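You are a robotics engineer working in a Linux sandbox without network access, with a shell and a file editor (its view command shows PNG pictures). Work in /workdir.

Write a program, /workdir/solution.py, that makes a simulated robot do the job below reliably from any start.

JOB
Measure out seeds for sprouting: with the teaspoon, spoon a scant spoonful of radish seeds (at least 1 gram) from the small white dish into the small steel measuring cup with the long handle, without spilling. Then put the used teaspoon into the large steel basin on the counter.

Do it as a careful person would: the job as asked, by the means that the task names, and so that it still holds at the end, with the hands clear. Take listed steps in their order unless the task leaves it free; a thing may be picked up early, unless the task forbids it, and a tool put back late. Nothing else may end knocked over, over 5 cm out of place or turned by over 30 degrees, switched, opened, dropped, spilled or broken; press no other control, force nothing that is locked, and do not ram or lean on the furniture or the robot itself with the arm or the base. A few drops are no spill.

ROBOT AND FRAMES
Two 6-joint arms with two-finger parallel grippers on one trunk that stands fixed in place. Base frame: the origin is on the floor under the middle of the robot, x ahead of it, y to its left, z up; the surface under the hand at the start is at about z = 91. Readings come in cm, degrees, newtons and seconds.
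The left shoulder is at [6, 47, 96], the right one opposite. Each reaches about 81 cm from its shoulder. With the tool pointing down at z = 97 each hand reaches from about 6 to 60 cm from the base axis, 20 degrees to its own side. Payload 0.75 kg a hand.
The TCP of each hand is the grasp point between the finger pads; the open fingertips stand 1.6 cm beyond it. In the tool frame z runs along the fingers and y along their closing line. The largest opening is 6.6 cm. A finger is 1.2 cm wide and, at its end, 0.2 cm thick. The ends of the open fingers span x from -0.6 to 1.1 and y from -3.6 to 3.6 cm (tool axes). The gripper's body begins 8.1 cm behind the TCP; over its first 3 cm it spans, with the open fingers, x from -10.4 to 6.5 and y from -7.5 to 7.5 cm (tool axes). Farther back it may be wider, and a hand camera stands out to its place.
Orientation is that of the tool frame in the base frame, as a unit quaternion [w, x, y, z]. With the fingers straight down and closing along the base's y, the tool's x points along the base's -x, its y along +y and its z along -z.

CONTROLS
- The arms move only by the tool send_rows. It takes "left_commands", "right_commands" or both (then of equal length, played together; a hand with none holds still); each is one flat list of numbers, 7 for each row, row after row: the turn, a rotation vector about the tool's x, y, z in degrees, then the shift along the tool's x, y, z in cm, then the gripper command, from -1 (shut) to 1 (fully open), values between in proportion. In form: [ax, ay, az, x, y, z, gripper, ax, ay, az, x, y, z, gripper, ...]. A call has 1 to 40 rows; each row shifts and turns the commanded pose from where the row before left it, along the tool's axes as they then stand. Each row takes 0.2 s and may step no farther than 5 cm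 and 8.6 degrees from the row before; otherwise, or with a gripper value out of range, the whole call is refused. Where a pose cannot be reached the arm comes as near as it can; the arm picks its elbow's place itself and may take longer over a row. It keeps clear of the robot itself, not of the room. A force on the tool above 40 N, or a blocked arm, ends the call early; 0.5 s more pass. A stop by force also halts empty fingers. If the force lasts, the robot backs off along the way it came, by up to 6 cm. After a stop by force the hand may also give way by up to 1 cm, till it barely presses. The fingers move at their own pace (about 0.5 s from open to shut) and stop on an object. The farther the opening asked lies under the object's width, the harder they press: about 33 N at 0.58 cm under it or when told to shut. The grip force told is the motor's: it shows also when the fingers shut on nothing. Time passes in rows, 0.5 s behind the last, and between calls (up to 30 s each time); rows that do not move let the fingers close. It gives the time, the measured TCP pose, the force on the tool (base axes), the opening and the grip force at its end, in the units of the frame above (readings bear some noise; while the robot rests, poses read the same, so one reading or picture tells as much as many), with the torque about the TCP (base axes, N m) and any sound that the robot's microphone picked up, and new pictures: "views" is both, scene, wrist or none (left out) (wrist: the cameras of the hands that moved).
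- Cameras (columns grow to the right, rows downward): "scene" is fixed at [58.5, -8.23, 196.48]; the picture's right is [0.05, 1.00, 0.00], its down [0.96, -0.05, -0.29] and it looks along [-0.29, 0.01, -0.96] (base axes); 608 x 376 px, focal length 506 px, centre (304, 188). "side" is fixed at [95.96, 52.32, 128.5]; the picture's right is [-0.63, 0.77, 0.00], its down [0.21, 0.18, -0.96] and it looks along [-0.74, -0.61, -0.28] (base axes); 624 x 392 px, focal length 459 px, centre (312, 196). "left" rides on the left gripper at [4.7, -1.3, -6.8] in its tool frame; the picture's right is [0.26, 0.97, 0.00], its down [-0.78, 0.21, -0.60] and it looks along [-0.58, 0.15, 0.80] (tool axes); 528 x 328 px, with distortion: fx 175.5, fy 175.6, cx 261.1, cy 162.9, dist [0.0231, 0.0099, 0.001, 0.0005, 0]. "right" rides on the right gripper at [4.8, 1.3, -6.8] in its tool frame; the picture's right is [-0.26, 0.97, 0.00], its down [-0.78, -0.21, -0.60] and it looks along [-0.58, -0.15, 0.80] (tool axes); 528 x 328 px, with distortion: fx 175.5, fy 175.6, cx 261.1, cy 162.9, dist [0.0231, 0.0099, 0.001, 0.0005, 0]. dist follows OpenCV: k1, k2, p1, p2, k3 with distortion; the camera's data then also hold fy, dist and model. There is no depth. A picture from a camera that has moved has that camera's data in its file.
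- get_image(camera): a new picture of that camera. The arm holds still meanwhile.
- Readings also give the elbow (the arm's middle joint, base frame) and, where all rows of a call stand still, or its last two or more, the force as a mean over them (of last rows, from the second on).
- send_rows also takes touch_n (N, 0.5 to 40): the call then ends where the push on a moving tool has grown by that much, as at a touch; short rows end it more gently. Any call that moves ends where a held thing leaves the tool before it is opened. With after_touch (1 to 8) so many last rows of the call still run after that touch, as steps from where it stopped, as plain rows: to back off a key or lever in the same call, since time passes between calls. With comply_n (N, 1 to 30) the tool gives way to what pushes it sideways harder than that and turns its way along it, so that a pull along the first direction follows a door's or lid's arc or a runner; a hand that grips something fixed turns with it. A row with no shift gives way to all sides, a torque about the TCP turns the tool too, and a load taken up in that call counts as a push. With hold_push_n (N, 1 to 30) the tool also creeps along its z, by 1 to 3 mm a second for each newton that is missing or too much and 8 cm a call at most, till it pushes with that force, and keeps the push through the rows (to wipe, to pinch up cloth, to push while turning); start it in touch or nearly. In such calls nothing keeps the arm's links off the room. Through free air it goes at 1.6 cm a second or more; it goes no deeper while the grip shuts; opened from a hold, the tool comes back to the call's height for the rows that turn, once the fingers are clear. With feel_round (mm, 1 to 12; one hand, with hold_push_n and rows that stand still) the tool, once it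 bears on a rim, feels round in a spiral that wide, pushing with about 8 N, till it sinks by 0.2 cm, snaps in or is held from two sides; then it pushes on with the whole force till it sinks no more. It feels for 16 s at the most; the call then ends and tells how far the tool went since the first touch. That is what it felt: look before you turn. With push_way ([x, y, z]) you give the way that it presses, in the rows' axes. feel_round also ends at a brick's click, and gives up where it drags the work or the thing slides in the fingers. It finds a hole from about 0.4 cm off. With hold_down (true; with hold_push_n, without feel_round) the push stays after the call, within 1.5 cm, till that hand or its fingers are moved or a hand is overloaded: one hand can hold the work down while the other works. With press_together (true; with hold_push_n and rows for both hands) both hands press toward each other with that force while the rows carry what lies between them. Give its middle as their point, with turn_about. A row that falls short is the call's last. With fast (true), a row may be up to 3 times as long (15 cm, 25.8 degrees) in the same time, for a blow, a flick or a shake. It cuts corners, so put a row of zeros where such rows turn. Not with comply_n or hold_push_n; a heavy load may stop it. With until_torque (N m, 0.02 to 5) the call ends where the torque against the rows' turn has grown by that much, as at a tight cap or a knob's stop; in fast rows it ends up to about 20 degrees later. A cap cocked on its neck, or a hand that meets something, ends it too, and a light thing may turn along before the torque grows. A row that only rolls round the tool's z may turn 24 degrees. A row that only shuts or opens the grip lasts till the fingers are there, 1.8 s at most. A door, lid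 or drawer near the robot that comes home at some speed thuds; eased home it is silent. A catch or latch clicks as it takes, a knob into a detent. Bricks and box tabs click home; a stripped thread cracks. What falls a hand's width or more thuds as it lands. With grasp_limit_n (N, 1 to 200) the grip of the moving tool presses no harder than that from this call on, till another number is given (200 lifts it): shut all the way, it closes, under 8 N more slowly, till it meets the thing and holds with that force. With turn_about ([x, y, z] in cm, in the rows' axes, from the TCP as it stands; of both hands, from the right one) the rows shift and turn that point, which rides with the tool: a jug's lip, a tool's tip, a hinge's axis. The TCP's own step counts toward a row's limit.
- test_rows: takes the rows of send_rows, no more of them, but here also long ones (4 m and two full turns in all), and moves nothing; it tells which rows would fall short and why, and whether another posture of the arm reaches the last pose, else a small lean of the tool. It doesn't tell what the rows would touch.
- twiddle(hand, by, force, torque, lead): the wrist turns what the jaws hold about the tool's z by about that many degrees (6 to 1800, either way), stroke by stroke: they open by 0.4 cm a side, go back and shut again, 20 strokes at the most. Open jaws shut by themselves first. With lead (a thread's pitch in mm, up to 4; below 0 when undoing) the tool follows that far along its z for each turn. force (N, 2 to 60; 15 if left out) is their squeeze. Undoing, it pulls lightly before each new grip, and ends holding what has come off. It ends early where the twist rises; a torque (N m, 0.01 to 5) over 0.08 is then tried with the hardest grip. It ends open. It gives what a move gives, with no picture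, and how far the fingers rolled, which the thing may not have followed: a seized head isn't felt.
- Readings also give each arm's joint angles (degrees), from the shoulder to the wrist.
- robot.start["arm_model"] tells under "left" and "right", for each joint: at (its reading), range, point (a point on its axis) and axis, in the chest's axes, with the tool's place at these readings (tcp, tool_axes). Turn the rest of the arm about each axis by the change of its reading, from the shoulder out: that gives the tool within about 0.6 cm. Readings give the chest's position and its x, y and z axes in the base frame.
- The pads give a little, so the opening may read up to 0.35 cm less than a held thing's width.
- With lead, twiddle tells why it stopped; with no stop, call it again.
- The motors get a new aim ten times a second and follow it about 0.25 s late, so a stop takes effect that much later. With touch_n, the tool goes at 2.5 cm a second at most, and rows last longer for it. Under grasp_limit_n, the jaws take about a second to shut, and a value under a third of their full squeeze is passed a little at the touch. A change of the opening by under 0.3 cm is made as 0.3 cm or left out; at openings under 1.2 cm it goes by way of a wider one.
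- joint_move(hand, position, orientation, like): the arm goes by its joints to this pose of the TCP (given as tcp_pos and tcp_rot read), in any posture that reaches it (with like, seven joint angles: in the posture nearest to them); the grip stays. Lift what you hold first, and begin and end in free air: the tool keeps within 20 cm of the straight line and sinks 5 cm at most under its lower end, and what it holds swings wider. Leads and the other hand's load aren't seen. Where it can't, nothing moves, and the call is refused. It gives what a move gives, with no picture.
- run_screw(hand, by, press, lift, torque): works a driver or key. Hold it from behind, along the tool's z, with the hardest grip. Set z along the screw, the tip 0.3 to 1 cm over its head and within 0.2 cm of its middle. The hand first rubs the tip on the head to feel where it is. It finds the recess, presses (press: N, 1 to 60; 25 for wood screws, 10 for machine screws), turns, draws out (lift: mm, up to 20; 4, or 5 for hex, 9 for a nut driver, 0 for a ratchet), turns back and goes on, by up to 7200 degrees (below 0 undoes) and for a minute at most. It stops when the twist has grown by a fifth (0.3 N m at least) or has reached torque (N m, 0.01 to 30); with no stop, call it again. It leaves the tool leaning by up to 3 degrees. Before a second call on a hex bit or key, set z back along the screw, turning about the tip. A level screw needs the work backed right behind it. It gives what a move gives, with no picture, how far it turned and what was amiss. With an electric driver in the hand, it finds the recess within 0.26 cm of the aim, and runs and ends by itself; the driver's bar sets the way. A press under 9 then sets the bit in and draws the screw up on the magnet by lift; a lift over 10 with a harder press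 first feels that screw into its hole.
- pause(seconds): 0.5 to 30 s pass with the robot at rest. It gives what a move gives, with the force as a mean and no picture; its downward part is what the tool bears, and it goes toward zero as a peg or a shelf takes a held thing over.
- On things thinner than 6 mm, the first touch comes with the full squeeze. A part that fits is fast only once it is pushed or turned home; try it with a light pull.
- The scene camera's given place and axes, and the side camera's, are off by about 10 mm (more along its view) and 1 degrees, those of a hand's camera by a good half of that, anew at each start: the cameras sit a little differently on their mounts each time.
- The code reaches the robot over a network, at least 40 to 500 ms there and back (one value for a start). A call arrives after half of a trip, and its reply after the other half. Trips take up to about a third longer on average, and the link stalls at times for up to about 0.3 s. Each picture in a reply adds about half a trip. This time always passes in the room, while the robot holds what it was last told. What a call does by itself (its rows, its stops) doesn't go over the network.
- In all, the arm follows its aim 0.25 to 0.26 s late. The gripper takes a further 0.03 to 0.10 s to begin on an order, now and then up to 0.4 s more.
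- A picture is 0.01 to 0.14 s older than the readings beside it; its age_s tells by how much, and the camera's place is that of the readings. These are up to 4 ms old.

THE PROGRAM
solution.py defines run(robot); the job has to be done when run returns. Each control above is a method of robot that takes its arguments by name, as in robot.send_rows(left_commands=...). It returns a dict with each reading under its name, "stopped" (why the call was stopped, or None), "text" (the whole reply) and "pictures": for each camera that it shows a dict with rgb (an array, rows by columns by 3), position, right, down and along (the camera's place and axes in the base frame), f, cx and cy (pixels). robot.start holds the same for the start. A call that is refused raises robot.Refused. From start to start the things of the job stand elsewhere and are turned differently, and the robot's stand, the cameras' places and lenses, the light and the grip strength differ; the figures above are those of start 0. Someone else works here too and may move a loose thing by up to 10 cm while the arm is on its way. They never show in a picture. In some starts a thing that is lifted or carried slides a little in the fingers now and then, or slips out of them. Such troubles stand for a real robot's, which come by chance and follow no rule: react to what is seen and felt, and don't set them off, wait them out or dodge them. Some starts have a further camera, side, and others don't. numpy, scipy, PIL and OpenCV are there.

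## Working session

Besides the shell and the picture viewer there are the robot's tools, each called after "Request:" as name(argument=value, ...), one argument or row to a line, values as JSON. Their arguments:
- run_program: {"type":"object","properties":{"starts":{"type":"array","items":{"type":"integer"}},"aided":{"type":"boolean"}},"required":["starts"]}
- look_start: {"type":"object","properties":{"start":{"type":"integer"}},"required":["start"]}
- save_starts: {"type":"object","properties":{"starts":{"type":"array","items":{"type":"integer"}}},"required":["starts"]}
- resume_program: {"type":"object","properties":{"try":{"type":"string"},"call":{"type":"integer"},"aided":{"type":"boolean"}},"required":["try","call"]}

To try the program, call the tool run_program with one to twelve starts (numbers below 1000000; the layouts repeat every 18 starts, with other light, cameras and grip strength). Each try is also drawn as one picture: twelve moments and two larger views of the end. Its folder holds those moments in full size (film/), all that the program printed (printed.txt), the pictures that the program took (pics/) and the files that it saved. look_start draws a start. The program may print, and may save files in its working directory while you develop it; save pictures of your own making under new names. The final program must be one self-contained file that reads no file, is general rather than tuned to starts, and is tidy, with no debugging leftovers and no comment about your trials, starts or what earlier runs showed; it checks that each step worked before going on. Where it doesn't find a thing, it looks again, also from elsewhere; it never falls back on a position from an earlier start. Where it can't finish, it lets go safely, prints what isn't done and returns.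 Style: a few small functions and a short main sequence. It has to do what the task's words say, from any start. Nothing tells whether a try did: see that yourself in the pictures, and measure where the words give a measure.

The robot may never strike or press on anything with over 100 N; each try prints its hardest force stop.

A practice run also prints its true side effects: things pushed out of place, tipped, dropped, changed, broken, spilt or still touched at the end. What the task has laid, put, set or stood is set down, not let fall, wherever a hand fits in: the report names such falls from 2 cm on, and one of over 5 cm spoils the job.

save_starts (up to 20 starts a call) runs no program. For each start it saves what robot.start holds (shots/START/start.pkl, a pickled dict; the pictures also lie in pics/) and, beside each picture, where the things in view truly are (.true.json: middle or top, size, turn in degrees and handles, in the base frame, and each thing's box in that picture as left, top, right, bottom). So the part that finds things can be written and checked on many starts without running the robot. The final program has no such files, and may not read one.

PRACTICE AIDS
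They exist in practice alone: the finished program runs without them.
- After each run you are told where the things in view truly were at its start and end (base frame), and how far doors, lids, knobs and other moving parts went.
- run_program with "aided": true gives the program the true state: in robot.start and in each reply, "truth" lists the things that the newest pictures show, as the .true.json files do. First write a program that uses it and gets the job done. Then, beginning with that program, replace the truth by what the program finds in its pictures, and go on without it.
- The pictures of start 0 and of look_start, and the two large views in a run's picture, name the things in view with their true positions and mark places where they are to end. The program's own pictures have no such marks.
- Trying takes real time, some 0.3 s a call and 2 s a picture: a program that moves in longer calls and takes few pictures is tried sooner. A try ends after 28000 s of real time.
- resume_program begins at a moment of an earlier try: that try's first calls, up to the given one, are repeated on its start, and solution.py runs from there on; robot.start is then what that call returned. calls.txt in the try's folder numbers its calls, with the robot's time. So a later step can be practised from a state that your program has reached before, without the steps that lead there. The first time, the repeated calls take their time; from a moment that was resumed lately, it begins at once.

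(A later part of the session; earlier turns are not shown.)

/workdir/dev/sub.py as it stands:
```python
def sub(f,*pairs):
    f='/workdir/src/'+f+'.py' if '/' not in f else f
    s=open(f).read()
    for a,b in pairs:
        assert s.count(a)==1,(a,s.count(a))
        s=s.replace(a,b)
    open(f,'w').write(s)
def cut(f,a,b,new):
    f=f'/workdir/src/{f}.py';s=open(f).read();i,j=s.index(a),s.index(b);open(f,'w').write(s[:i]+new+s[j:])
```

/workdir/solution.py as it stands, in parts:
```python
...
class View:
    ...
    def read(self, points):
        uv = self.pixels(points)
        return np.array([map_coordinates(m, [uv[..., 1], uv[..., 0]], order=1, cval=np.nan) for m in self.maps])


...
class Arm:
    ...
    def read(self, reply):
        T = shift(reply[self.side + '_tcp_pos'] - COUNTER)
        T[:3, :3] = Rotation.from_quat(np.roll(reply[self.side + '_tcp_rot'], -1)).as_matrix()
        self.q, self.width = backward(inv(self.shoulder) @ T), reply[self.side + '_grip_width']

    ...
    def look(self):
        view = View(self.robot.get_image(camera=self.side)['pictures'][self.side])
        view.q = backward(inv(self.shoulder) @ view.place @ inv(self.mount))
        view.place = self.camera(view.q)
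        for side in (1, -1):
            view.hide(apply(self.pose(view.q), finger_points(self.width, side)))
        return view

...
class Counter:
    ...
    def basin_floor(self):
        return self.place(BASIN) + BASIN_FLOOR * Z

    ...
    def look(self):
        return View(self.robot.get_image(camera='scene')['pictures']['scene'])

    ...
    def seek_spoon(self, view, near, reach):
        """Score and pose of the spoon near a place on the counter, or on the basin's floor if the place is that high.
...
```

```bash
cd /workdir && ls && wc -l src/*.py && cat src/a_geo.py src/b_see.py
```

```text
__pycache__
dev
lay.py
pics
runs
shots
solution.py
solution_039.py
src
src_v1
src_v2
src_v3
start0
tr.py
zoom.py
  131 src/a_geo.py
  140 src/b_see.py
  204 src/c_arm.py
  379 src/d_job.py
  854 total
"""Spoon radish seeds from the white dish into the measuring cup, then put the spoon in the basin.

Lengths are cm, angles degrees. Places are in the base frame, lowered so that the counter is z = 0.
The spoon's frame lies on the counter under its middle when it rests, with x toward its bowl.
"""
from collections import namedtuple
from contextlib import suppress
from copy import deepcopy
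from itertools import product

import cv2
import numpy as np
from numpy.linalg import inv, norm
from scipy.ndimage import gaussian_filter1d, map_coordinates
from scipy.optimize import least_squares, minimize
from scipy.spatial.transform import Rotation

X, Y, Z = np.eye(3)
COUNTER = 91.0 * Z

# A look weighs the ways in which a thing stands out from the red wood: greyer, lighter, lighter or darker.
Thing = namedtuple('Thing', 'name radius height look least_score')
BASIN = Thing('basin', 13.15, 8.7, (0.7, 1, 0), 0.3)
DISH = Thing('seed dish', 4.47, 4.6, (0, 1, 0), 0.55)
CUP = Thing('measuring cup', 4.0, 5.2, (1, 0, 0.7), 0.55)
SPOON = Thing('teaspoon', 7, 0.8, (1, 0, 2), 0.53)
VESSELS, BASIN_FLOOR = (BASIN, DISH, CUP), 0.4
MIDDLE_OF_WORK, BACK_OF_WORK = np.array([45.0, 8.0, 0.0]), 72
HOVER, PRESS, FINGER_ENDS = 3.5, 0.5, 1.6 * Z
ON_COUNTER = np.array([0, 0, 4, 0.4, 0.4, 0])

# Stations along the spoon's handle: x, half width, height.
HANDLE = np.array([[-7, 0.2, 0.15], [-6.5, 0.45, 0.18], [-5.8, 0.53, 0.26], [-4.5, 0.46, 0.45],
                   [-2, 0.31, 0.9], [0, 0.22, 1.25], [1, 0.2, 1.2], [1.9, 0.22, 0.9]])
TIP, TAPER = np.array([7.0, 0.0, 0.65]), 0.1


class Trouble(Exception):
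    """A step did not work out."""


# ---------------------------------------------------------------- geometry

def turn(axis, angle=1.0):
    T = np.eye(4)
    T[:3, :3] = cv2.Rodrigues(np.radians(angle) * np.asarray(axis, float))[0]
    return T


def shift(by):
    T = np.eye(4)
    T[:len(by), 3] = by
    return T


def raised(T, height):
    return shift(height * Z) @ T


def nudge(v):
    return shift(v[3:]) @ turn(v[:3])


def apply(T, points):
    return np.asarray(points, float) @ T[:3, :3].T + T[:3, 3]


def rotvec(T):
    return Rotation.from_matrix(T[:3, :3]).as_rotvec(degrees=True)


def bearing(v):
    return np.degrees(np.arctan2(v[1], v[0]))


def circle(n):
    a = np.arange(n) * 2 * np.pi / n
    return np.c_[np.cos(a), np.sin(a), np.zeros(n)]


def between(poses, cm, degrees):
    """Small steps along straight lines through the poses, the first left out."""
    steps = []
    for A, B in zip(poses, poses[1:]):
        way, twist = (B - A)[:3, 3], rotvec(inv(A) @ B)
        n = int(max(norm(way) / cm, norm(twist) / degrees)) + 1
        steps += [shift(way * k / n) @ A @ turn(twist, k / n) for k in range(1, n + 1)]
    return steps


def spoon_outline(grow):
    """Points so far outside the spoon's edge, left and right by turns, from the tip to the handle's end."""
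    bowl = circle(48)[1:22:2] * [2.55 + grow, 1.7 + grow, 0] + [4.45, 0, 0.78]
    bowl[:, 2] -= 0.05 * (bowl[:, 0] - 4.45)
    x = np.linspace(1.2, -6.5, 14)
    half, z = np.interp(x, *HANDLE[:, [0, 1]].T), np.interp(x, *HANDLE[:, [0, 2]].T)
    left = np.vstack([bowl, np.c_[x, np.maximum(half + grow, 0), z], [-7 - grow, 0.1, 0.15]])
    return np.hstack([left, left * [1, -1, 1]]).reshape(-1, 3)


def finger_points(width, side):
    """Points on one finger, in the tool's frame."""
    sections = [(1.6, -0.6, 0.6, 0.2), (0, -1, 1.3, 0.9), (-2, -1.7, 2.3, 1.7), (-4.3, -2.4, 3.3, 2.3),
                (-6.5, -2.2, 2.2, 2.0)]
    return np.array([[x, side * (width / 2 + y), z] for z, low, high, thick in sections
                     for x in (low, high) for y in (0, thick)])


def hand_points(width):
    """Points on the fingers (but for their tips), their rail, both cameras and the wrist, in the tool's frame."""
    boxes = [((-2.2, 0, 2.5), np.linspace(-7.5, 7.5, 9), (-7.9, -10.3)), ((3.7, 6.5), (-2.7, 0), (-7.3, -9.2)),
             ((-11, -8.5, -6), (-2.2, 2.2), (-10.4, -14.5)), ((-3.5, 2.5), (-2.5, 2.5), (-13, -17, -22))]
    return np.vstack([finger_points(width, side)[8:] for side in (1, -1)] + [list(product(*b)) for b in boxes])


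def easiest(options, ease, purpose):
    """The first option that is fully at ease, else the easiest."""
    best, choice = 0, None
    for option in options:
        if (value := ease(option)) > best:
            best, choice = value, option
        if best >= 1:
            break
    if choice is None:
        raise Trouble(f'no way to {purpose}')
    note('ease', purpose, best)
    return choice


HAND_POINTS, SPOON_POINTS = hand_points(3.5), spoon_outline(0)[::3]
FINGERTIPS = np.vstack([finger_points(3.5, side)[:8] for side in (1, -1)])

# ---------------------------------------------------------------- seeing

def camera_pose(picture):
    T = shift(np.array(picture['position']) - COUNTER)
    T[:3, :3] = Rotation.from_matrix(np.array([picture[k] for k in ('right', 'down', 'along')]).T).as_matrix()
    return T


class View:
    """A picture that can be read at points in space: how grey, how light and how yellow it is there."""

    def __init__(self, picture):
        self.place = camera_pose(picture)
        self.focal = np.array([picture['f'], picture.get('fy', picture['f'])])
        self.centre = np.array([picture['cx'], picture['cy']])
        self.lens = picture.get('dist', np.zeros(5))
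        red, green, blue = cv2.split(cv2.GaussianBlur(np.asarray(picture['rgb'], np.float32), (0, 0), 0.6))
        self.maps = np.array([12 * (green - red) / (green + red + 20), 1.5 * np.log((green + blue) / 2 + 40),
                              12 * (green - blue) / (green + blue + 20)])

    def pixels(self, points):
        p = apply(inv(self.place), points)
        x, y = np.moveaxis(p[..., :2] / np.maximum(p[..., 2:], 0.3 * norm(p[..., :2], axis=-1, keepdims=True)), -1, 0)
        k1, k2, p1, p2, k3 = self.lens
        r = x * x + y * y
        gain = 1 + r * (k1 + r * (k2 + r * k3)) + 2 * (p1 * y + p2 * x)
        return np.stack([x * gain + p2 * r, y * gain + p1 * r], -1) * self.focal + self.centre

    def rays(self, points):
        """The directions, in the camera's own frame, in which these points are seen."""
        return apply(inv(self.place), points)

    def hide(self, points):
        """Leave out the part of the picture that these points enclose."""
        mask = np.zeros(self.maps.shape[1:], np.uint8)
        cv2.fillConvexPoly(mask, cv2.convexHull(self.pixels(points).astype(np.int32)), 1)
        self.maps[:, cv2.dilate(mask, np.ones((5, 5))) > 0] = np.nan

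    def read(self, points):
        uv = self.pixels(points)
        return np.array([map_coordinates(m, [uv[..., 1], uv[..., 0]], order=1, cval=np.nan) for m in self.maps])


def contrast(inner, outer, thing):
    grey, light = inner[:2] - outer[:2]
    return np.nan_to_num(np.tanh(thing.look[0] * grey + thing.look[1] * light + thing.look[2] * abs(light)))


def grid(near, steps, step):
    ticks = np.arange(-steps, steps + 1) * step
    return near + ticks[:, None, None] * X + ticks[None, :, None] * Y


def outlines(thing):
    """For each turn and size that a thing may show: points just inside its edge, and their partners outside."""
    if thing is SPOON:
        pairs = np.array([spoon_outline(-0.4), spoon_outline(0.45)])
        return [(yaw, apply(turn(Z, yaw), pairs)) for yaw in range(0, 360, 5)]
    rings = [(thing.radius - 0.3, thing.radius + 0.45)] + [(thing.radius - 0.3, 1.5)] * (thing is DISH)
    pairs = np.hstack([np.multiply.outer(ring, circle(48)) for ring in rings])
    return [(0, pairs * size) for size in (0.96, 0.98, 1, 1.02, 1.04)]


def match(view, thing, near, reach, others=()):
    """Slide a thing's outline over the counter; give the best score and pose. Ragged surroundings count against it."""
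    step = 0.2
    steps, pad = round(reach / step), round(thing.radius / step) + 6
    places, plane = grid(near, steps, step), view.read(grid(near + thing.height * Z, steps + pad, step))
    plane[1] = np.minimum(plane[1], np.nanmedian(view.maps[1]) + 1.2)
    free, n, best = abs(places - MIDDLE_OF_WORK)[..., 0] < 25, len(places), (0, shift(near))
    for other in set(others) - {thing, SPOON}:
        free &= norm(places - others[other][:3, 3], axis=-1) > other.radius + 1
    for yaw, pairs in outlines(thing):
        inner, outer = [[plane[:, i:i + n, j:j + n] for i, j, _ in np.rint(points / step).astype(int) + pad]
                        for points in pairs]
        score = sum(contrast(a, b, thing) for a, b in zip(inner, outer))
        score -= 0.5 * sum(abs(contrast(a, b, thing)) for a, b in zip(outer, outer[1:]))
        score *= free / len(inner)
        if score.max() > best[0]:
            best = score.max(), shift(places.reshape(-1, 3)[score.argmax()]) @ turn(Z, yaw)
    return best


def trace_rim(view, vessel, near):
    """A vessel's place and the camera's rays to its rim's outer edge, or None if too little of it shows."""
    place = match(view, vessel, near, 4)[1][:3, 3]
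    top, ways, radii = place + vessel.height * Z, circle(120), vessel.radius + np.linspace(-0.9, 0.9, 91)
    if vessel is DISH:
        ways = ways[ways @ (view.place[:3, 3] - top) < vessel.radius]
    profiles = gaussian_filter1d(view.read(top + ways[:, None] * radii[:, None]), 2)
    steps = contrast(0.3 * profiles[..., :-10], 0.3 * profiles[..., 10:], vessel)
    sharp = (steps.max(1) > 0.1) & np.isfinite(profiles[0]).all(1)
    points = top + ways[sharp] * radii[steps[sharp].argmax(1) + 5, None]
    if len(points) < 30:
        return None
    fit = least_squares(lambda c: norm(points[:, :2] - c[:2], axis=1) - c[2], [*place[:2], vessel.radius],
                        loss='cauchy', f_scale=0.08)
    points = points[abs(fit.fun) < 0.05 + 0.02 * vessel.radius]
    if len(points) < 30 or abs(fit.x[2] / vessel.radius - 1) > 0.12:
        return None
    return np.r_[fit.x[:2], 0], view.rays(points)


def rim_misfit(camera, rays, vessel, place):
    """By how much a camera's rays miss a vessel's rim, in units of their scatter, with gross misses toned down."""
    ways, eye = rays @ camera[:3, :3].T, camera[:3, 3] - place
    hits = eye + ways * (vessel.height - eye[2]) / ways[:, 2:]
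    return 0.6 * np.arcsinh((norm(hits[:, :2], axis=1) / vessel.radius - 1) / 0.018)


def handle_bearing(view, cup):
    ways = circle(72)[:, None]
    along, across = cup + CUP.height * Z + ways * np.linspace(5, 12, 15)[:, None], 1.6 * np.cross(Z, ways)
    score = sum(contrast(view.read(along), view.read(along + side * across), CUP) for side in (1, -1))
    return 5 * score.mean(1).argmax()


def front_edge(view, inside):
    """How near to the robot the counter goes on, to the left of a point on it; no nearer, if its edge doesn't show."""
    strip = inside - np.arange(0, 18, 0.25)[:, None, None] * X + np.arange(0, 25, 0.4)[:, None] * Y
    _, light, yellow = abs(np.median(np.nan_to_num(view.read(strip) - view.read(strip + 1.5 * X), nan=9), axis=2))
    return strip[np.argmax(light + yellow / 2 > 0.26), 0, 0]


def fit_spoon(view, guess, freedom):
    """Score and pose of the spoon after fitting its outline, within about so many degrees and cm of the guess."""
    free = np.diag(freedom)[np.nonzero(freedom)]
    v = np.zeros(len(free))
    for grow in (0.3, 0.13):
        outline = np.array([spoon_outline(-grow), spoon_outline(grow)])

        def cost(v):
            seen = view.read(apply(guess @ nudge(v @ free), outline))
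            return 0.005 * v @ v - contrast(seen[:, 0], seen[:, 1], SPOON).mean()

        fit = minimize(cost, v, method='Nelder-Mead', tol=0.005,
                       options={'initial_simplex': v + 0.5 * np.eye(len(v) + 1, len(v))})
        v = fit.x
    return -fit.fun, guess @ nudge(v @ free)
```

```bash
cd /workdir && cat src/c_arm.py
```

```text
# ---------------------------------------------------------------- the arms

UPPER_ARM, FOREARM, HAND, CRANK = 30.594, 30.0, 20.0, 11.31
# The elbow is kept bent: near full stretch the joints' friction reads as a force that stops the arm.
JOINT_RANGE = np.array([[-120, -60, 40, -150, 12, -172], [120, 68, 165, 150, 124, 172]])
JOINT_PLAY = np.array([0.1, 1.0, 0.5, 0.12, 0.22, 0.15])
SHOULDER_UP = np.array([0, -1, -0.25, 0, 0, 0])
# How far off the joints' zeros, the camera's mount and the robot's stand are likely to be.
LIKELY_ERRORS = np.array([1.8, 0.7, 0.7, 2, 2, 2, 0.4, 0.4, 0.4, 0.5, 0.5, 0.5, 0.4, 0.4, 1, 2, 2, 0.6])
OPEN, AJAR, SHUT = 1.0, -0.1, -1.0


def forward(q):
    return (turn(Z, q[0]) @ turn(Y, q[1] + CRANK) @ shift(UPPER_ARM * Z) @ turn(Y, q[2] - CRANK) @ shift(FOREARM * Z)
            @ turn(Z, q[3]) @ turn(Y, q[4]) @ turn(Z, q[5]) @ shift(HAND * Z))


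def backward(T):
    """Joint angles for a tool pose given from the shoulder; out of reach, the elbow comes out straight."""
    wrist = apply(T, -HAND * Z)
    bend = np.arccos(np.clip((wrist @ wrist - UPPER_ARM ** 2 - FOREARM ** 2) / (2 * UPPER_ARM * FOREARM), -1, 1))
    lift = bearing([wrist[2], norm(wrist[:2])]) - bearing([UPPER_ARM + FOREARM * np.cos(bend), FOREARM * np.sin(bend)])
    R = turn(Y, -lift - np.degrees(bend)) @ turn(Z, -bearing(wrist)) @ T
    return np.array([bearing(wrist), lift - CRANK, np.degrees(bend) + CRANK,
                     bearing(R[:, 2]), bearing([R[2, 2], norm(R[:2, 2])]), bearing([-R[2, 0], R[2, 1]])])


def by_joints(stations):
    return [q for a, b in zip(stations, stations[1:])
            for q in np.linspace(a, b, int(max(abs(b - a) / [3, 3, 4, 5, 5, 7])) + 2)[1:]]


class Arm:
    """One arm, with what has been learnt of its errors. `hold` is the tool's pose in the frame of a held spoon."""

    def __init__(self, robot, side, counter):
        self.robot, self.side, self.counter = robot, side, counter
        self.sign = -1 if side == 'left' else 1
        self.shoulder = shift([6, -47 * self.sign, 96] - COUNTER)
        self.errors, self.calibrated = np.zeros(18), False
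        self.hold, self.loaded, self.grip = None, False, OPEN
        self.read(robot.start)
        self.aim, self.slack = self.q, np.zeros(6)
        self.mount = inv(self.pose()) @ camera_pose(robot.get_image(camera=side)['pictures'][side])

    def read(self, reply):
        T = shift(reply[self.side + '_tcp_pos'] - COUNTER)
        T[:3, :3] = Rotation.from_quat(np.roll(reply[self.side + '_tcp_rot'], -1)).as_matrix()
        self.q, self.width = backward(inv(self.shoulder) @ T), reply[self.side + '_grip_width']

    def pose(self, q=None):
        return nudge(self.errors[12:]) @ self.shoulder @ forward((self.q if q is None else q) + self.errors[:6])

    def joints(self, pose):
        return backward(inv(nudge(self.errors[12:]) @ self.shoulder) @ pose) - self.errors[:6]

    def camera(self, q):
        return self.pose(q) @ self.mount @ nudge(self.errors[6:12])

    def heading(self, point):
        return bearing(point - self.shoulder[:3, 3])

    def above(self, pose, height=HOVER):
        """A pose swung up by about this height; shoulder and elbow turn the same way, so their friction cancels."""
        return self.pose(self.joints(pose) + SHOULDER_UP * 50 * height / norm((pose - self.shoulder)[:3, 3]))

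    def clearance(self, pose, hold, entered=None):
        """The room left round the hand and its spoon. Spoon and fingertips may come close to a vessel they enter."""
        ends = FINGERTIPS if hold is None else np.vstack([FINGERTIPS, apply(inv(hold), SPOON_POINTS)])
        return min(self.counter.clearance(apply(pose, HAND_POINTS)), self.counter.clearance(apply(pose, ends), entered))

    def ease(self, poses, hold=None, entered=None):
        """Up to 1 where the arm takes all poses with room to spare, 0 at a joint's limit or an obstacle."""
        ease = 1
        for pose in poses:
            q = self.joints(pose)
            ease = min(ease, min(q - JOINT_RANGE[0]) / 18, min(JOINT_RANGE[1] - q) / 8)
            if ease <= 0:
                return 0
            ease = min(ease, np.interp(self.clearance(pose, hold, entered), (-0.25, 0.15, 1.5), (0, 0.1, 1)))
        return ease

    def play(self, path):
        """Run through joint angles, taking up each joint's play where it changes direction."""
        rows = []
        for move in np.diff([self.q, *path], axis=0):
            slack = np.clip(self.slack + 8 * move, -1, 1)
            aim = self.aim + move + JOINT_PLAY * (slack - self.slack)
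            poses = [forward(self.aim)] + between([forward(self.aim), forward(aim)], 4.8, 8.4)
            steps = [inv(A) @ B for A, B in zip(poses, poses[1:])]
            rows += [[*rotvec(step), *step[:3, 3], self.grip] for step in steps]
            self.aim, self.slack = aim, slack
        for part in np.array_split(rows, len(rows) // 40 + 1):
            reply = self.robot.send_rows(**{self.side + '_commands': part.ravel().tolist()})
            if self.hold is not None:
                # The handle tapers, so the opening tells how far it has slid between the fingers.
                self.hold = shift([(self.width - reply[self.side + '_grip_width']) / TAPER]) @ self.hold
            self.read(reply)
            stopped = reply['stopped'] or 'out of reach' in reply['text'] and 'out of reach'
            if stopped:
                self.aim, self.slack = self.q, np.zeros(6)
            if self.hold is not None and (self.width < 0.12 or 'left the tool' in reply['text']):
                self.hold, self.loaded, self.counter.spoon_fell = None, False, True
                raise Trouble(f'the teaspoon slipped from the {self.side} hand')
            if stopped:
                raise Trouble(f'the {self.side} arm did not arrive: {stopped}')

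    def follow(self, poses, cm=1.0, degrees=4.0):
        self.play([self.joints(pose) for pose in between([self.pose(), *poses], cm, degrees)])

    def travel(self, pose):
        """Carry a spoon straight to a pose if the way is free; else swing there, high enough to pass over things."""
        def room(poses):
            return np.array([min(self.clearance(raised(at, -sag), self.hold) for at in poses) for sag in (0, 2.5)])

        ends, goal = [self.pose(), pose], self.joints(pose)
        line, needed = between(ends, 1.5, 5), np.minimum(room(ends) - 0.3, 3)
        free = self.ease(line) > 0.7 * self.ease(ends) and all(room(line) > needed)
        if self.loaded or self.hold is not None and free:
            return self.follow([pose], 1.5, 5)
        for first, last in sorted(product((0, 6, 12, 18, 26), repeat=2), key=sum):
            path = by_joints([self.q, self.q + first * SHOULDER_UP, goal + last * SHOULDER_UP, goal])
            if all(room([self.pose(q) for q in path]) > needed):
                break
        note('travel', first, last, needed, room([self.pose(q) for q in path]))
        self.play(path)

    def settle(self, pose):
        """Travel to a pose and make good what the soft joints fall short by."""
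        self.travel(pose)
        for _ in range(2):
            if norm((self.pose() - pose)[:3, 3]) > 0.15:
                self.follow([pose])

    def touch_down(self, pose):
        """Sink to a pose on a surface, aiming a little below it, which the soft joints turn into a light touch."""
        self.follow([self.above(pose, 1)], cm=0.6)
        note('near', (self.pose() - self.above(pose, 1))[:3, 3])
        self.follow([self.above(pose, -PRESS)], cm=0.2)
        note('touch', (self.pose() - pose)[:3, 3])

    def set_grip(self, grip):
        self.grip = grip
        self.play([self.q] * 3)

    def withdraw(self):
        """Come straight up from among the things."""
        if self.pose()[2, 3] < 15:
            self.follow([self.above(self.pose(), 10)])

    def rest(self):
        aside = self.shoulder @ shift([24, 0, 18]) @ turn(Y, 165)
        if norm(self.pose() - aside) > 4:
            self.travel(aside)

    def look(self):
        view = View(self.robot.get_image(camera=self.side)['pictures'][self.side])
        view.q = backward(inv(self.shoulder) @ view.place @ inv(self.mount))
        view.place = self.camera(view.q)
        for side in (1, -1):
            view.hide(apply(self.pose(view.q), finger_points(self.width, side)))
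        return view

    def look_at(self, point, distance, spin=140, tilt=0, roll=0):
        """Aim the camera at a point from above, leaning out as far as the reach demands, and take a picture."""
        over = shift(point) @ turn(Z, self.heading(point)) @ turn(X, roll)
        sight = turn(Y, 21) @ shift(-self.mount[:3, 3] * [1, -1, 1])
        poses = [over @ turn(Y, 180 - tilt - more) @ turn(Z, spin) @ shift(-(distance + back) * Z) @ sight
                 for back in (0, 4) for more in range(0, 50, 4)]
        self.grip = OPEN
        self.travel(easiest(poses, lambda pose: self.ease([pose]), 'look from above'))
        return self.look()

    def calibrate(self, vessel):
        """Learn the arm's errors from how a vessel's rim appears from many sides."""
        if self.calibrated:
            return
        place = self.counter.place(vessel)
        views = [self.look_at(place + vessel.height * Z, distance + 1.4 * vessel.radius, spin, tilt, roll)
                 for distance, spin, tilt, roll in CALIBRATION_VIEWS]
        for _ in range(2):
            rims = [(view.q, rim[1]) for view in views if (rim := trace_rim(view, vessel, place))]

            def misfit(x):
                self.errors = x * LIKELY_ERRORS
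                return np.hstack([x] + [rim_misfit(self.camera(q), rays, vessel, place) for q, rays in rims])

            fit = least_squares(misfit, self.errors / LIKELY_ERRORS)
            self.errors = fit.x * LIKELY_ERRORS
            for view in views:
                view.place = self.camera(view.q)
        self.rest()
        self.calibrated = len(rims) >= 6 and fit.cost < 6 * len(rims) and not self.counter.has_moved(vessel)
        note('calibrate', self.side, len(rims), fit.cost, self.errors, views=views, vessel=vessel, place=place)
        if not self.calibrated:
            self.errors = np.zeros(18)
            raise Trouble(f'the views of the {vessel.name} do not agree')


# Distance, spin, outward tilt and sideways roll of the camera.
CALIBRATION_VIEWS = [(11, -50, 0, -15), (20, -100, 0, 20), (12, -150, 30, 0), (11, -140, 0, -20), (12, -60, 30, -25),
                     (20, 0, 0, 0), (11, 70, 0, 20), (11, 145, 0, 15), (18, 135, 30, -10), (12, 50, 10, -25)]
```

```bash
cd /workdir && cat src/d_job.py; cat dev/build.py
```

```text
# ---------------------------------------------------------------- the things on the counter

class Counter:
    """Where the things stand, and in which directions the spoon has already ploughed through the seeds."""

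    def __init__(self, robot):
        self.robot, self.poses, self.sighted, self.front = robot, {SPOON: shift(MIDDLE_OF_WORK - 7 * X)}, {}, None
        self.furrows, self.spoon_fell = [], False

    def place(self, thing):
        return self.poses[thing][:3, 3]

    def basin_floor(self):
        return self.place(BASIN) + BASIN_FLOOR * Z

    def walls(self, entered):
        """Centre, inner radius, outer radius and height of all that stands in the way."""
        for thing, pose in self.poses.items():
            if thing not in (SPOON, entered):
                yield pose[:3, 3], 11 if thing is BASIN else -9, thing.radius + 0.3, thing.height + 0.2
            if thing is CUP:
                yield from ((apply(pose, x * X), -9, 1.7, thing.height + 0.2) for x in (6, 8.5, 11))

    def clearance(self, points, entered=None):
        least = BACK_OF_WORK - points[:, 0].max()
        for centre, inner, outer, height in self.walls(entered):
            r = norm(points[:, :2] - centre[:2], axis=1)
            least = min(least, np.maximum(np.maximum(r - outer, inner - r), points[:, 2] - height).min())
        return least

    def room_for(self, spoon):
        """1 or more where the spoon can lie well clear of the front edge and of the other things."""
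        points = apply(spoon, SPOON_POINTS)
        return min(points[:, 0].min() - self.front, (spoon[0, 3] - self.front) / 2.5, self.clearance(points),
                   norm(spoon[:3, 3] - self.place(BASIN)) - BASIN.radius) / 3

    def look(self):
        return View(self.robot.get_image(camera='scene')['pictures']['scene'])

    def find_vessels(self, views):
        """Find the vessels anew, going on to further views while one is missing."""
        self.poses = {SPOON: self.poses[SPOON]}
        for view in views:
            for vessel in [vessel for vessel in VESSELS if vessel not in self.poses]:
                score, pose = match(view, vessel, MIDDLE_OF_WORK, 42, self.poses)
                note('survey', vessel.name, score, pose[:2, 3])
                if score > vessel.least_score:
                    self.sighted[vessel] = pose[:3, 3]
                    self.poses[vessel] = pose @ turn(Z, handle_bearing(view, pose[:3, 3]) if vessel is CUP else 0)
            if len(self.poses) > len(VESSELS):
                self.front = front_edge(view, self.place(BASIN) + [-7, 15, 0])
                note('front', self.front)
                return
        missing = [vessel.name for vessel in VESSELS if vessel not in self.poses]
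        raise Trouble('cannot find the ' + ' or the '.join(missing))

    def seek_spoon(self, view, near, reach):
        """Score and pose of the spoon near a place on the counter, or on the basin's floor if the place is that high.

        On the counter the vessels are left out, as rims look like handles. On steel, fine detail stands in for grey."""
        view = deepcopy(view)
        if near[2] > BASIN_FLOOR / 2:
            near, reach = self.basin_floor(), 4.5
            view.maps[0] = np.log(0.02 + cv2.GaussianBlur(abs(cv2.Laplacian(view.maps[1], -1)), (0, 0), 1))
        else:
            for vessel in VESSELS:
                rim = circle(24) * (vessel.radius + 0.4)
                view.hide(self.place(vessel) + np.vstack([0.7 * rim, rim + vessel.height * Z]))
        return fit_spoon(view, match(view, SPOON, near, reach)[1], ON_COUNTER)

    def has_moved(self, vessel):
        """Whether the fixed camera now sees a vessel elsewhere; if so, its place follows."""
        view = self.look()
        score, pose = match(view, vessel, self.sighted[vessel], 12, self.poses)
        way = pose[:3, 3] - self.sighted[vessel]
        note('moved?', vessel.name, score, way, view=view, place=self.place(vessel))
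        if norm(way) < 0.9:
            return False
        if score < vessel.least_score:
            raise Trouble(f'the {vessel.name} is not where it was')
        self.sighted[vessel], self.poses[vessel] = pose[:3, 3], shift(way) @ self.poses[vessel]
        return True


def overviews(left, right):
    """The counter from the fixed camera, then from each hand."""
    left.rest()
    right.rest()
    yield left.counter.look()
    for arm, aside in ((left, 0), (left, 20), (right, -20)):
        view = arm.look_at(MIDDLE_OF_WORK + aside * Y, 35)
        arm.rest()
        yield view


def locate(arm, vessel, spin=140):
    """Look closely at a vessel and correct its place."""
    place = arm.counter.place(vessel)
    view = arm.look_at(place + vessel.height * Z, 6 + 1.7 * vessel.radius, spin)
    rim = trace_rim(view, vessel, place)
    note('locate', vessel.name, rim and rim[0] - place, spin, views=[view], vessel=vessel, place=place)
    if not rim:
        raise Trouble(f'the {vessel.name} is not where it was')
    place[:] = rim[0]
    return view


# ---------------------------------------------------------------- handling the spoon

def grasp(x, lean, yaw=0, tilt=0):
    """The tool's pose in the spoon's frame: fingertips on the counter at x, leaning to the bowl, tilted sideways."""
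    height = abs(np.sin(np.radians([lean, tilt]))) @ [0.9, 1.2]
    return shift([x, 0, height]) @ turn(X, tilt) @ turn(Z, yaw) @ turn(Y, 180 - lean) @ shift(-FINGER_ENDS)


LEANS = (0, 15, -15, 30, -30, 40)
SCOOPING_HOLDS = [grasp(-3.2, lean) for lean in (40, 35, 44, 48, 30, 25)]
CARRYING_HOLDS = [grasp(*way) for way in product((-2.5, -1, -4.5), LEANS, (0, 180))]
CRAMPED_HOLDS = CARRYING_HOLDS + [grasp(*way) for way in product((-2, -0.7, 0.7), LEANS, (0, 180), (0, 17, -17))]


def ease_of_grasp(arm, spoon, holds):
    return max(arm.ease([spoon @ hold, raised(spoon @ hold, HOVER)]) for hold in holds)


def locate_spoon(arm, near):
    """Whether a close look shows the spoon near a place; if so, its pose is corrected."""
    view = arm.look_at(near, 19)
    score, spoon = arm.counter.seek_spoon(view, near, 9)
    note('spoon', arm.side, score, spoon[:3, 3], bearing(spoon[:, 0]), view=view, spoon=spoon)
    if score > SPOON.least_score:
        arm.counter.poses[SPOON] = spoon
    return score > SPOON.least_score


def find_spoon(*arms):
    """Check the likeliest spot closely: in the basin, round where the spoon last lay, anywhere on the counter."""
    counter = arms[0].counter
    areas = (counter.basin_floor(), 0), (counter.place(SPOON) * [1, 1, 0], 14), (MIDDLE_OF_WORK, 30)
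    for view in overviews(*arms):
        for near, reach in areas:
            score, spoon = counter.seek_spoon(view, near, reach)
            note('sought', reach, score, spoon[:2, 3], bearing(spoon[:, 0]), view=view, spoon=spoon)
            nearer = min(arms, key=lambda arm: norm((arm.shoulder - spoon)[:3, 3]))
            if score > 0.3 and locate_spoon(nearer, spoon[:3, 3]):
                return
            nearer.rest()
    raise Trouble('cannot find the teaspoon')


def hover_over_spoon(arm, holds):
    """Bring the open fingers above the spoon, looking twice if it seems gone by then; give the hold to take."""
    spoon = arm.counter.poses[SPOON]
    hold = easiest(holds, lambda hold: ease_of_grasp(arm, spoon, [hold]), 'grasp the teaspoon')
    for _ in range(2):
        if not locate_spoon(arm, spoon[:3, 3]) or norm((arm.counter.poses[SPOON] - spoon) * [7, 0, 0, 1]) > 2.5:
            raise Trouble('the teaspoon is not where it was')
        arm.grip = AJAR
        arm.settle(arm.above(arm.counter.poses[SPOON] @ hold))
        if fit_spoon(arm.look(), arm.counter.poses[SPOON], ON_COUNTER / 2)[0] > 0.45:
            break
        note('hover again')
    return hold


def pick_up(arm, holds):
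    hold = hover_over_spoon(arm, holds)
    spoon = arm.counter.poses[SPOON]
    arm.touch_down(spoon @ hold)
    if (arm.pose() - spoon @ hold)[2, 3] > 0.8:
        raise Trouble('something keeps the fingers from the teaspoon')
    arm.set_grip(SHUT)
    measured, width = inv(spoon) @ arm.pose(), arm.width
    if abs(width - 2 * np.interp(apply(measured, FINGER_ENDS)[0], *HANDLE[:, :2].T)) > 0.27:
        arm.set_grip(AJAR)
        raise Trouble("the fingers missed the teaspoon's handle")
    arm.hold = shift((measured - hold)[:3, 3] * [1, 0, 1]) @ hold @ turn(Y, rotvec(inv(hold) @ measured)[1])
    note('grasped', arm.side, arm.width, (measured - hold)[:3, 3], rotvec(measured @ inv(hold)), arm=arm)
    arm.follow([arm.above(arm.pose(), HOVER + 0.5)])
    note('lifted', arm.width, arm=arm)
    if abs(arm.width - width) > 0.035:
        set_down(arm, spoon)
        raise Trouble('the teaspoon turned in the fingers')


def set_down(arm, spoon):
    arm.travel(arm.above(spoon @ arm.hold))
    note('over', arm.width, arm=arm)
    arm.touch_down(spoon @ arm.hold)
    note('down', arm.width, (arm.pose() - spoon @ arm.hold)[:3, 3], arm=arm)
    arm.hold, arm.counter.poses[SPOON], arm.counter.spoon_fell = None, spoon, False
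    arm.follow([arm.above(arm.pose(), PRESS)], cm=0.2)
    note('eased', arm.pose()[2, 3], arm=arm)
    arm.set_grip(AJAR)
    arm.follow([arm.above(arm.pose())])


def lay_out(arm, taker, holds):
    """Lay the held spoon on the counter, toward the taker, where that can get it by one of the holds."""
    def ease(spoon):
        room = arm.counter.room_for(spoon)
        if room > 0:
            room = min(room, ease_of_grasp(arm, spoon, [arm.hold]))
        return min(room, ease_of_grasp(taker, spoon, holds)) if room > 0 else 0

    toward = arm.pose() + (taker.shoulder - arm.shoulder) / 2
    spots = product(arm.counter.front + np.arange(2, 24, 1.5), np.arange(-14, 24, 1.5), range(-180, 180, 15))
    spoons = sorted((shift([x, y]) @ turn(Z, yaw) for x, y, yaw in spots), key=lambda s: norm(s @ arm.hold - toward))
    set_down(arm, easiest(spoons, ease, 'lay the teaspoon out'))


def take_spoon(arm, holds, *arms):
    """Get the spoon into this hand by one of the holds; if it lies badly for that, either arm first lays it out."""
    if not holds:
        raise Trouble('the vessel is out of reach')
    spoon = arm.counter.poses[SPOON]
    if ease_of_grasp(arm, spoon, holds) < 0.25:
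        cramped = all(ease_of_grasp(helper, spoon, CARRYING_HOLDS) < 0.25 for helper in arms)
        ways = CRAMPED_HOLDS if cramped else CARRYING_HOLDS
        helper = max(arms, key=lambda helper: ease_of_grasp(helper, spoon, ways))
        make_way(helper, arms)
        pick_up(helper, ways)
        lay_out(helper, arm, holds)
    make_way(arm, arms)
    pick_up(arm, holds)


def make_way(worker, arms):
    for arm in set(arms) - {worker}:
        arm.rest()


def spoon_paths(arm, vessel, strokes, rolls=(0,)):
    """Spoon poses for strokes given as (tip ahead of the vessel's centre, tip's height, pitch), from many sides."""
    place = arm.counter.place(vessel)
    sides = [shift(place) @ turn(Z, arm.heading(place) + yaw) for yaw in sorted(range(-180, 180, 10), key=abs)]
    return [[side @ shift([ahead, 0, height]) @ turn(X, roll * max(pitch, 0) / 60) @ turn(Y, pitch) @ shift(-TIP)
             for ahead, height, pitch in stroke] for roll, stroke, side in product(rolls, strokes, sides)]


def best_holds(arm, holds, vessel, strokes):
    """Those of the holds that best suit the first of the strokes that the arm can make."""
    for stroke in strokes:
        paths = spoon_paths(arm, vessel, [stroke])
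        eases = [max(arm.ease(path @ hold, hold, vessel) for path in paths) for hold in holds]
        if max(eases) > 0.25:
            return [hold for hold, ease in zip(holds, eases) if ease > 0.6 * max(eases)]
    return []


def come_over(arm, vessel, strokes, rolls=(0,), avoid=()):
    """Carry the spoon level to above a vessel, following it if it is moved; give the stroke's poses from there on."""
    def ease(path):
        apart = [0.3 + norm(path[0][:, 0] - way) for way in avoid]
        return min(apart + [2 * arm.ease(path @ arm.hold, arm.hold, vessel)])

    for _ in range(3):
        path = easiest(spoon_paths(arm, vessel, strokes, rolls), ease, f'reach into the {vessel.name}')
        arm.settle(path[0] @ arm.hold)
        note('above', vessel.name, arm.width, len(path), arm=arm)
        if not arm.counter.has_moved(vessel):
            return path
    raise Trouble(f'the {vessel.name} keeps moving')


# ---------------------------------------------------------------- the job

# The tip bears ever more on the dish's floor; the pitch is as flat as the near rim, under the handle, lets it be.
ABOVE = (2, 9, -4)
SWEEP = [(-1, 0.5, 53), (0, 0.4, 45), (1, 0.2, 39), (2, 0, 34.5), (3.15, -0.2, 31)]
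RISE = [(3.25, 1.1, 23), (3.3, 3, 11), (3.2, 4.5, 0), (3, 6, -4), ABOVE]
SCOOPS = [[ABOVE, (SWEEP[i][0], 6, SWEEP[i][2] - 15), *SWEEP[i:], *RISE] for i in range(3)]
POUR = [ABOVE, (0.8, 7, 6), (0.2, 4.7, 30), (-0.3, 3.2, 48), (-0.4, 2.8, 62), (-0.3, 3.2, 48), (0, 7, 30), ABOVE]
SET_DOWNS = [[(7 + 2 * off, 14.5, 0), (7 + off, BASIN_FLOOR + TIP[2], 0)] for off in (0, -0.7, 0.7, -1.5, 1.5)]


def scoop(arm):
    """Fill the spoon from the dish; each further spoonful is dug from another side and a little deeper."""
    furrows = arm.counter.furrows
    path = come_over(arm, DISH, SCOOPS, avoid=furrows)
    if apply(arm.hold, FINGER_ENDS)[0] > -2.4:
        raise Trouble('the teaspoon slid too far in the fingers to reach the seeds')
    arm.loaded = True
    arm.follow(raised(path @ arm.hold, -0.25 * min(len(furrows), 2)), cm=0.4, degrees=2)
    furrows.append(path[0][:, 0])
    note('risen', arm.width, arm=arm)


def tip_out(arm, vessel):
    arm.follow(come_over(arm, vessel, [POUR], rolls=(0, 15, -15, 30, -30)) @ arm.hold, cm=0.5, degrees=3)
    arm.loaded = False
    note('poured', arm.width, arm=arm)


def basin_hand(left, right):
    """An arm and its holds for laying the spoon in the basin; if possible, such as suit the spoon as it lies."""
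    def ease(option):
        arm, holds = option
        return 0.1 + 3.6 * ease_of_grasp(arm, arm.counter.poses[SPOON], holds) if holds else 0

    options = ((arm, best_holds(arm, CARRYING_HOLDS, BASIN, SET_DOWNS)) for arm in (left, right))
    return easiest(options, ease, 'reach into the basin')


def seeds_in_cup(left, right):
    """A gram of seeds still lies scattered; where they hide a good patch of the cup's floor, there are more."""
    view, floor = locate(left, CUP), grid(0.3 * Z, 31, 0.1)
    light = np.exp(view.read(floor + left.counter.place(CUP))[1] / 1.5) - 40
    light = cv2.GaussianBlur(light, (0, 0), 1.5)[norm(floor, axis=-1) < 3.1]
    note('seeds', 0.01 * np.sum(light < 0.4 * np.nanmedian(light)), np.isnan(light).sum())
    return 0.01 * np.sum(light < 0.4 * np.nanmedian(light)) > 1.8


def measure_out_seeds(left, right):
    if len(left.counter.furrows) >= 4:
        raise Trouble('too few seeds show in the measuring cup')
    locate(left, DISH)
    find_spoon(left, right)
    taker, holds = basin_hand(left, right)
    take_spoon(left, best_holds(left, SCOOPING_HOLDS, DISH, SCOOPS[1:]), left, right)
    scoop(left)
    tip_out(left, CUP)
    lay_out(left, taker, holds)


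def spoon_in_basin(left, right):
    """Whether the spoon was set down in the basin, not let fall, and still shows there."""
    counter = left.counter
    note('laid?', counter.seek_spoon(view := counter.look(), counter.basin_floor(), 0)[0], view=view)
    return not counter.spoon_fell and counter.seek_spoon(counter.look(), counter.basin_floor(), 0)[0] > 0.38


def put_spoon_in_basin(left, right):
    find_spoon(left, right)
    arm, holds = basin_hand(left, right)
    take_spoon(arm, holds, left, right)
    set_down(arm, come_over(arm, BASIN, SET_DOWNS)[-1])


def free_hands(left, right):
    """Lift both hands out of the way; a held spoon is put back, after its seeds have gone back into the dish."""
    for arm in (left, right):
        arm.withdraw()
        if arm.loaded:
            with suppress(Trouble):
                tip_out(arm, DISH)
        if arm.hold is not None:
            set_down(arm, arm.counter.poses[SPOON])
        arm.rest()


def achieve(goal, step, left, right):
    """Repeat a step until its goal shows as reached; each try begins with empty hands and a fresh look."""
    for _ in range(18):
        try:
            free_hands(left, right)
            left.counter.find_vessels(overviews(left, right))
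            right.calibrate(BASIN)
            left.calibrate(DISH)
            if goal(left, right):
                return True
            step(left, right)
        except (Trouble, left.robot.Refused) as trouble:
            print(f'Setback: {trouble}.')
            note('TROUBLE', str(trouble), left.width, right.width)
    return False


def run(robot):
    counter = Counter(robot)
    arms = Arm(robot, 'left', counter), Arm(robot, 'right', counter)
    if not achieve(seeds_in_cup, measure_out_seeds, *arms):
        print('Not done: the seeds are not measured out, and the teaspoon is not in the basin.')
    elif not achieve(spoon_in_basin, put_spoon_in_basin, *arms):
        print('Not done: the teaspoon is not in the basin.')
    with suppress(Trouble, robot.Refused):
        free_hands(*arms)
import sys,re
src=''.join(open(f'/workdir/src/{n}.py').read() for n in ('a_geo','b_see','c_arm','d_job'))
if 'final' in sys.argv:
    src=re.sub(r'(?m)^ *note\(.*\n','',src)
else:
    src+=open('/workdir/dev/hooks.py').read()
    for f in sys.argv[1:]: src+='\n'+open(f'/workdir/dev/{f}').read()
open('/workdir/solution.py','w').write(src);print(src.count('\n'),'lines')
```

```bash
cd /workdir/dev && python3 - <<'E'
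from sub import *
sub('d_job',
 ("near, reach = self.basin_floor(), 4.5\n","near, reach = self.basin_floor(), min(reach, 6)\n"),
 ("areas = (counter.basin_floor(), 0), (","areas = (counter.basin_floor(), 5), ("),
 ("counter.seek_spoon(view := counter.look(), counter.basin_floor(), 0)[0]","counter.seek_spoon(view := counter.look(), counter.basin_floor(), 4.5)[0]"),
 ("counter.seek_spoon(counter.look(), counter.basin_floor(), 0)[0] > 0.38","counter.seek_spoon(counter.look(), counter.basin_floor(), 4.5)[0] > 0.38"))
E
cd /workdir && python3 dev/build.py final && awk 'length>120' solution.py; grep -n 'note' solution.py; python3 -c "import ast;ast.parse(open('solution.py').read())"; python3 -m pyflakes solution.py 2>&1 | head; cp -r src src_v4
```

```text
831 lines
python3.13: No module named pyflakes
```

```bash
cd /workdir && wc -l solution.py && grep -n 'note\|basin_floor()' solution.py; ls runs | tail -5
```

```text
831 solution.py
533:            near, reach = self.basin_floor(), min(reach, 6)
606:    areas = (counter.basin_floor(), 5), (counter.place(SPOON) * [1, 1, 0], 14), (MIDDLE_OF_WORK, 30)
785:    return not counter.spoon_fell and counter.seek_spoon(counter.look(), counter.basin_floor(), 4.5)[0] > 0.38
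042_start11
042_start13
042_start17
042_start25
042_start4
```

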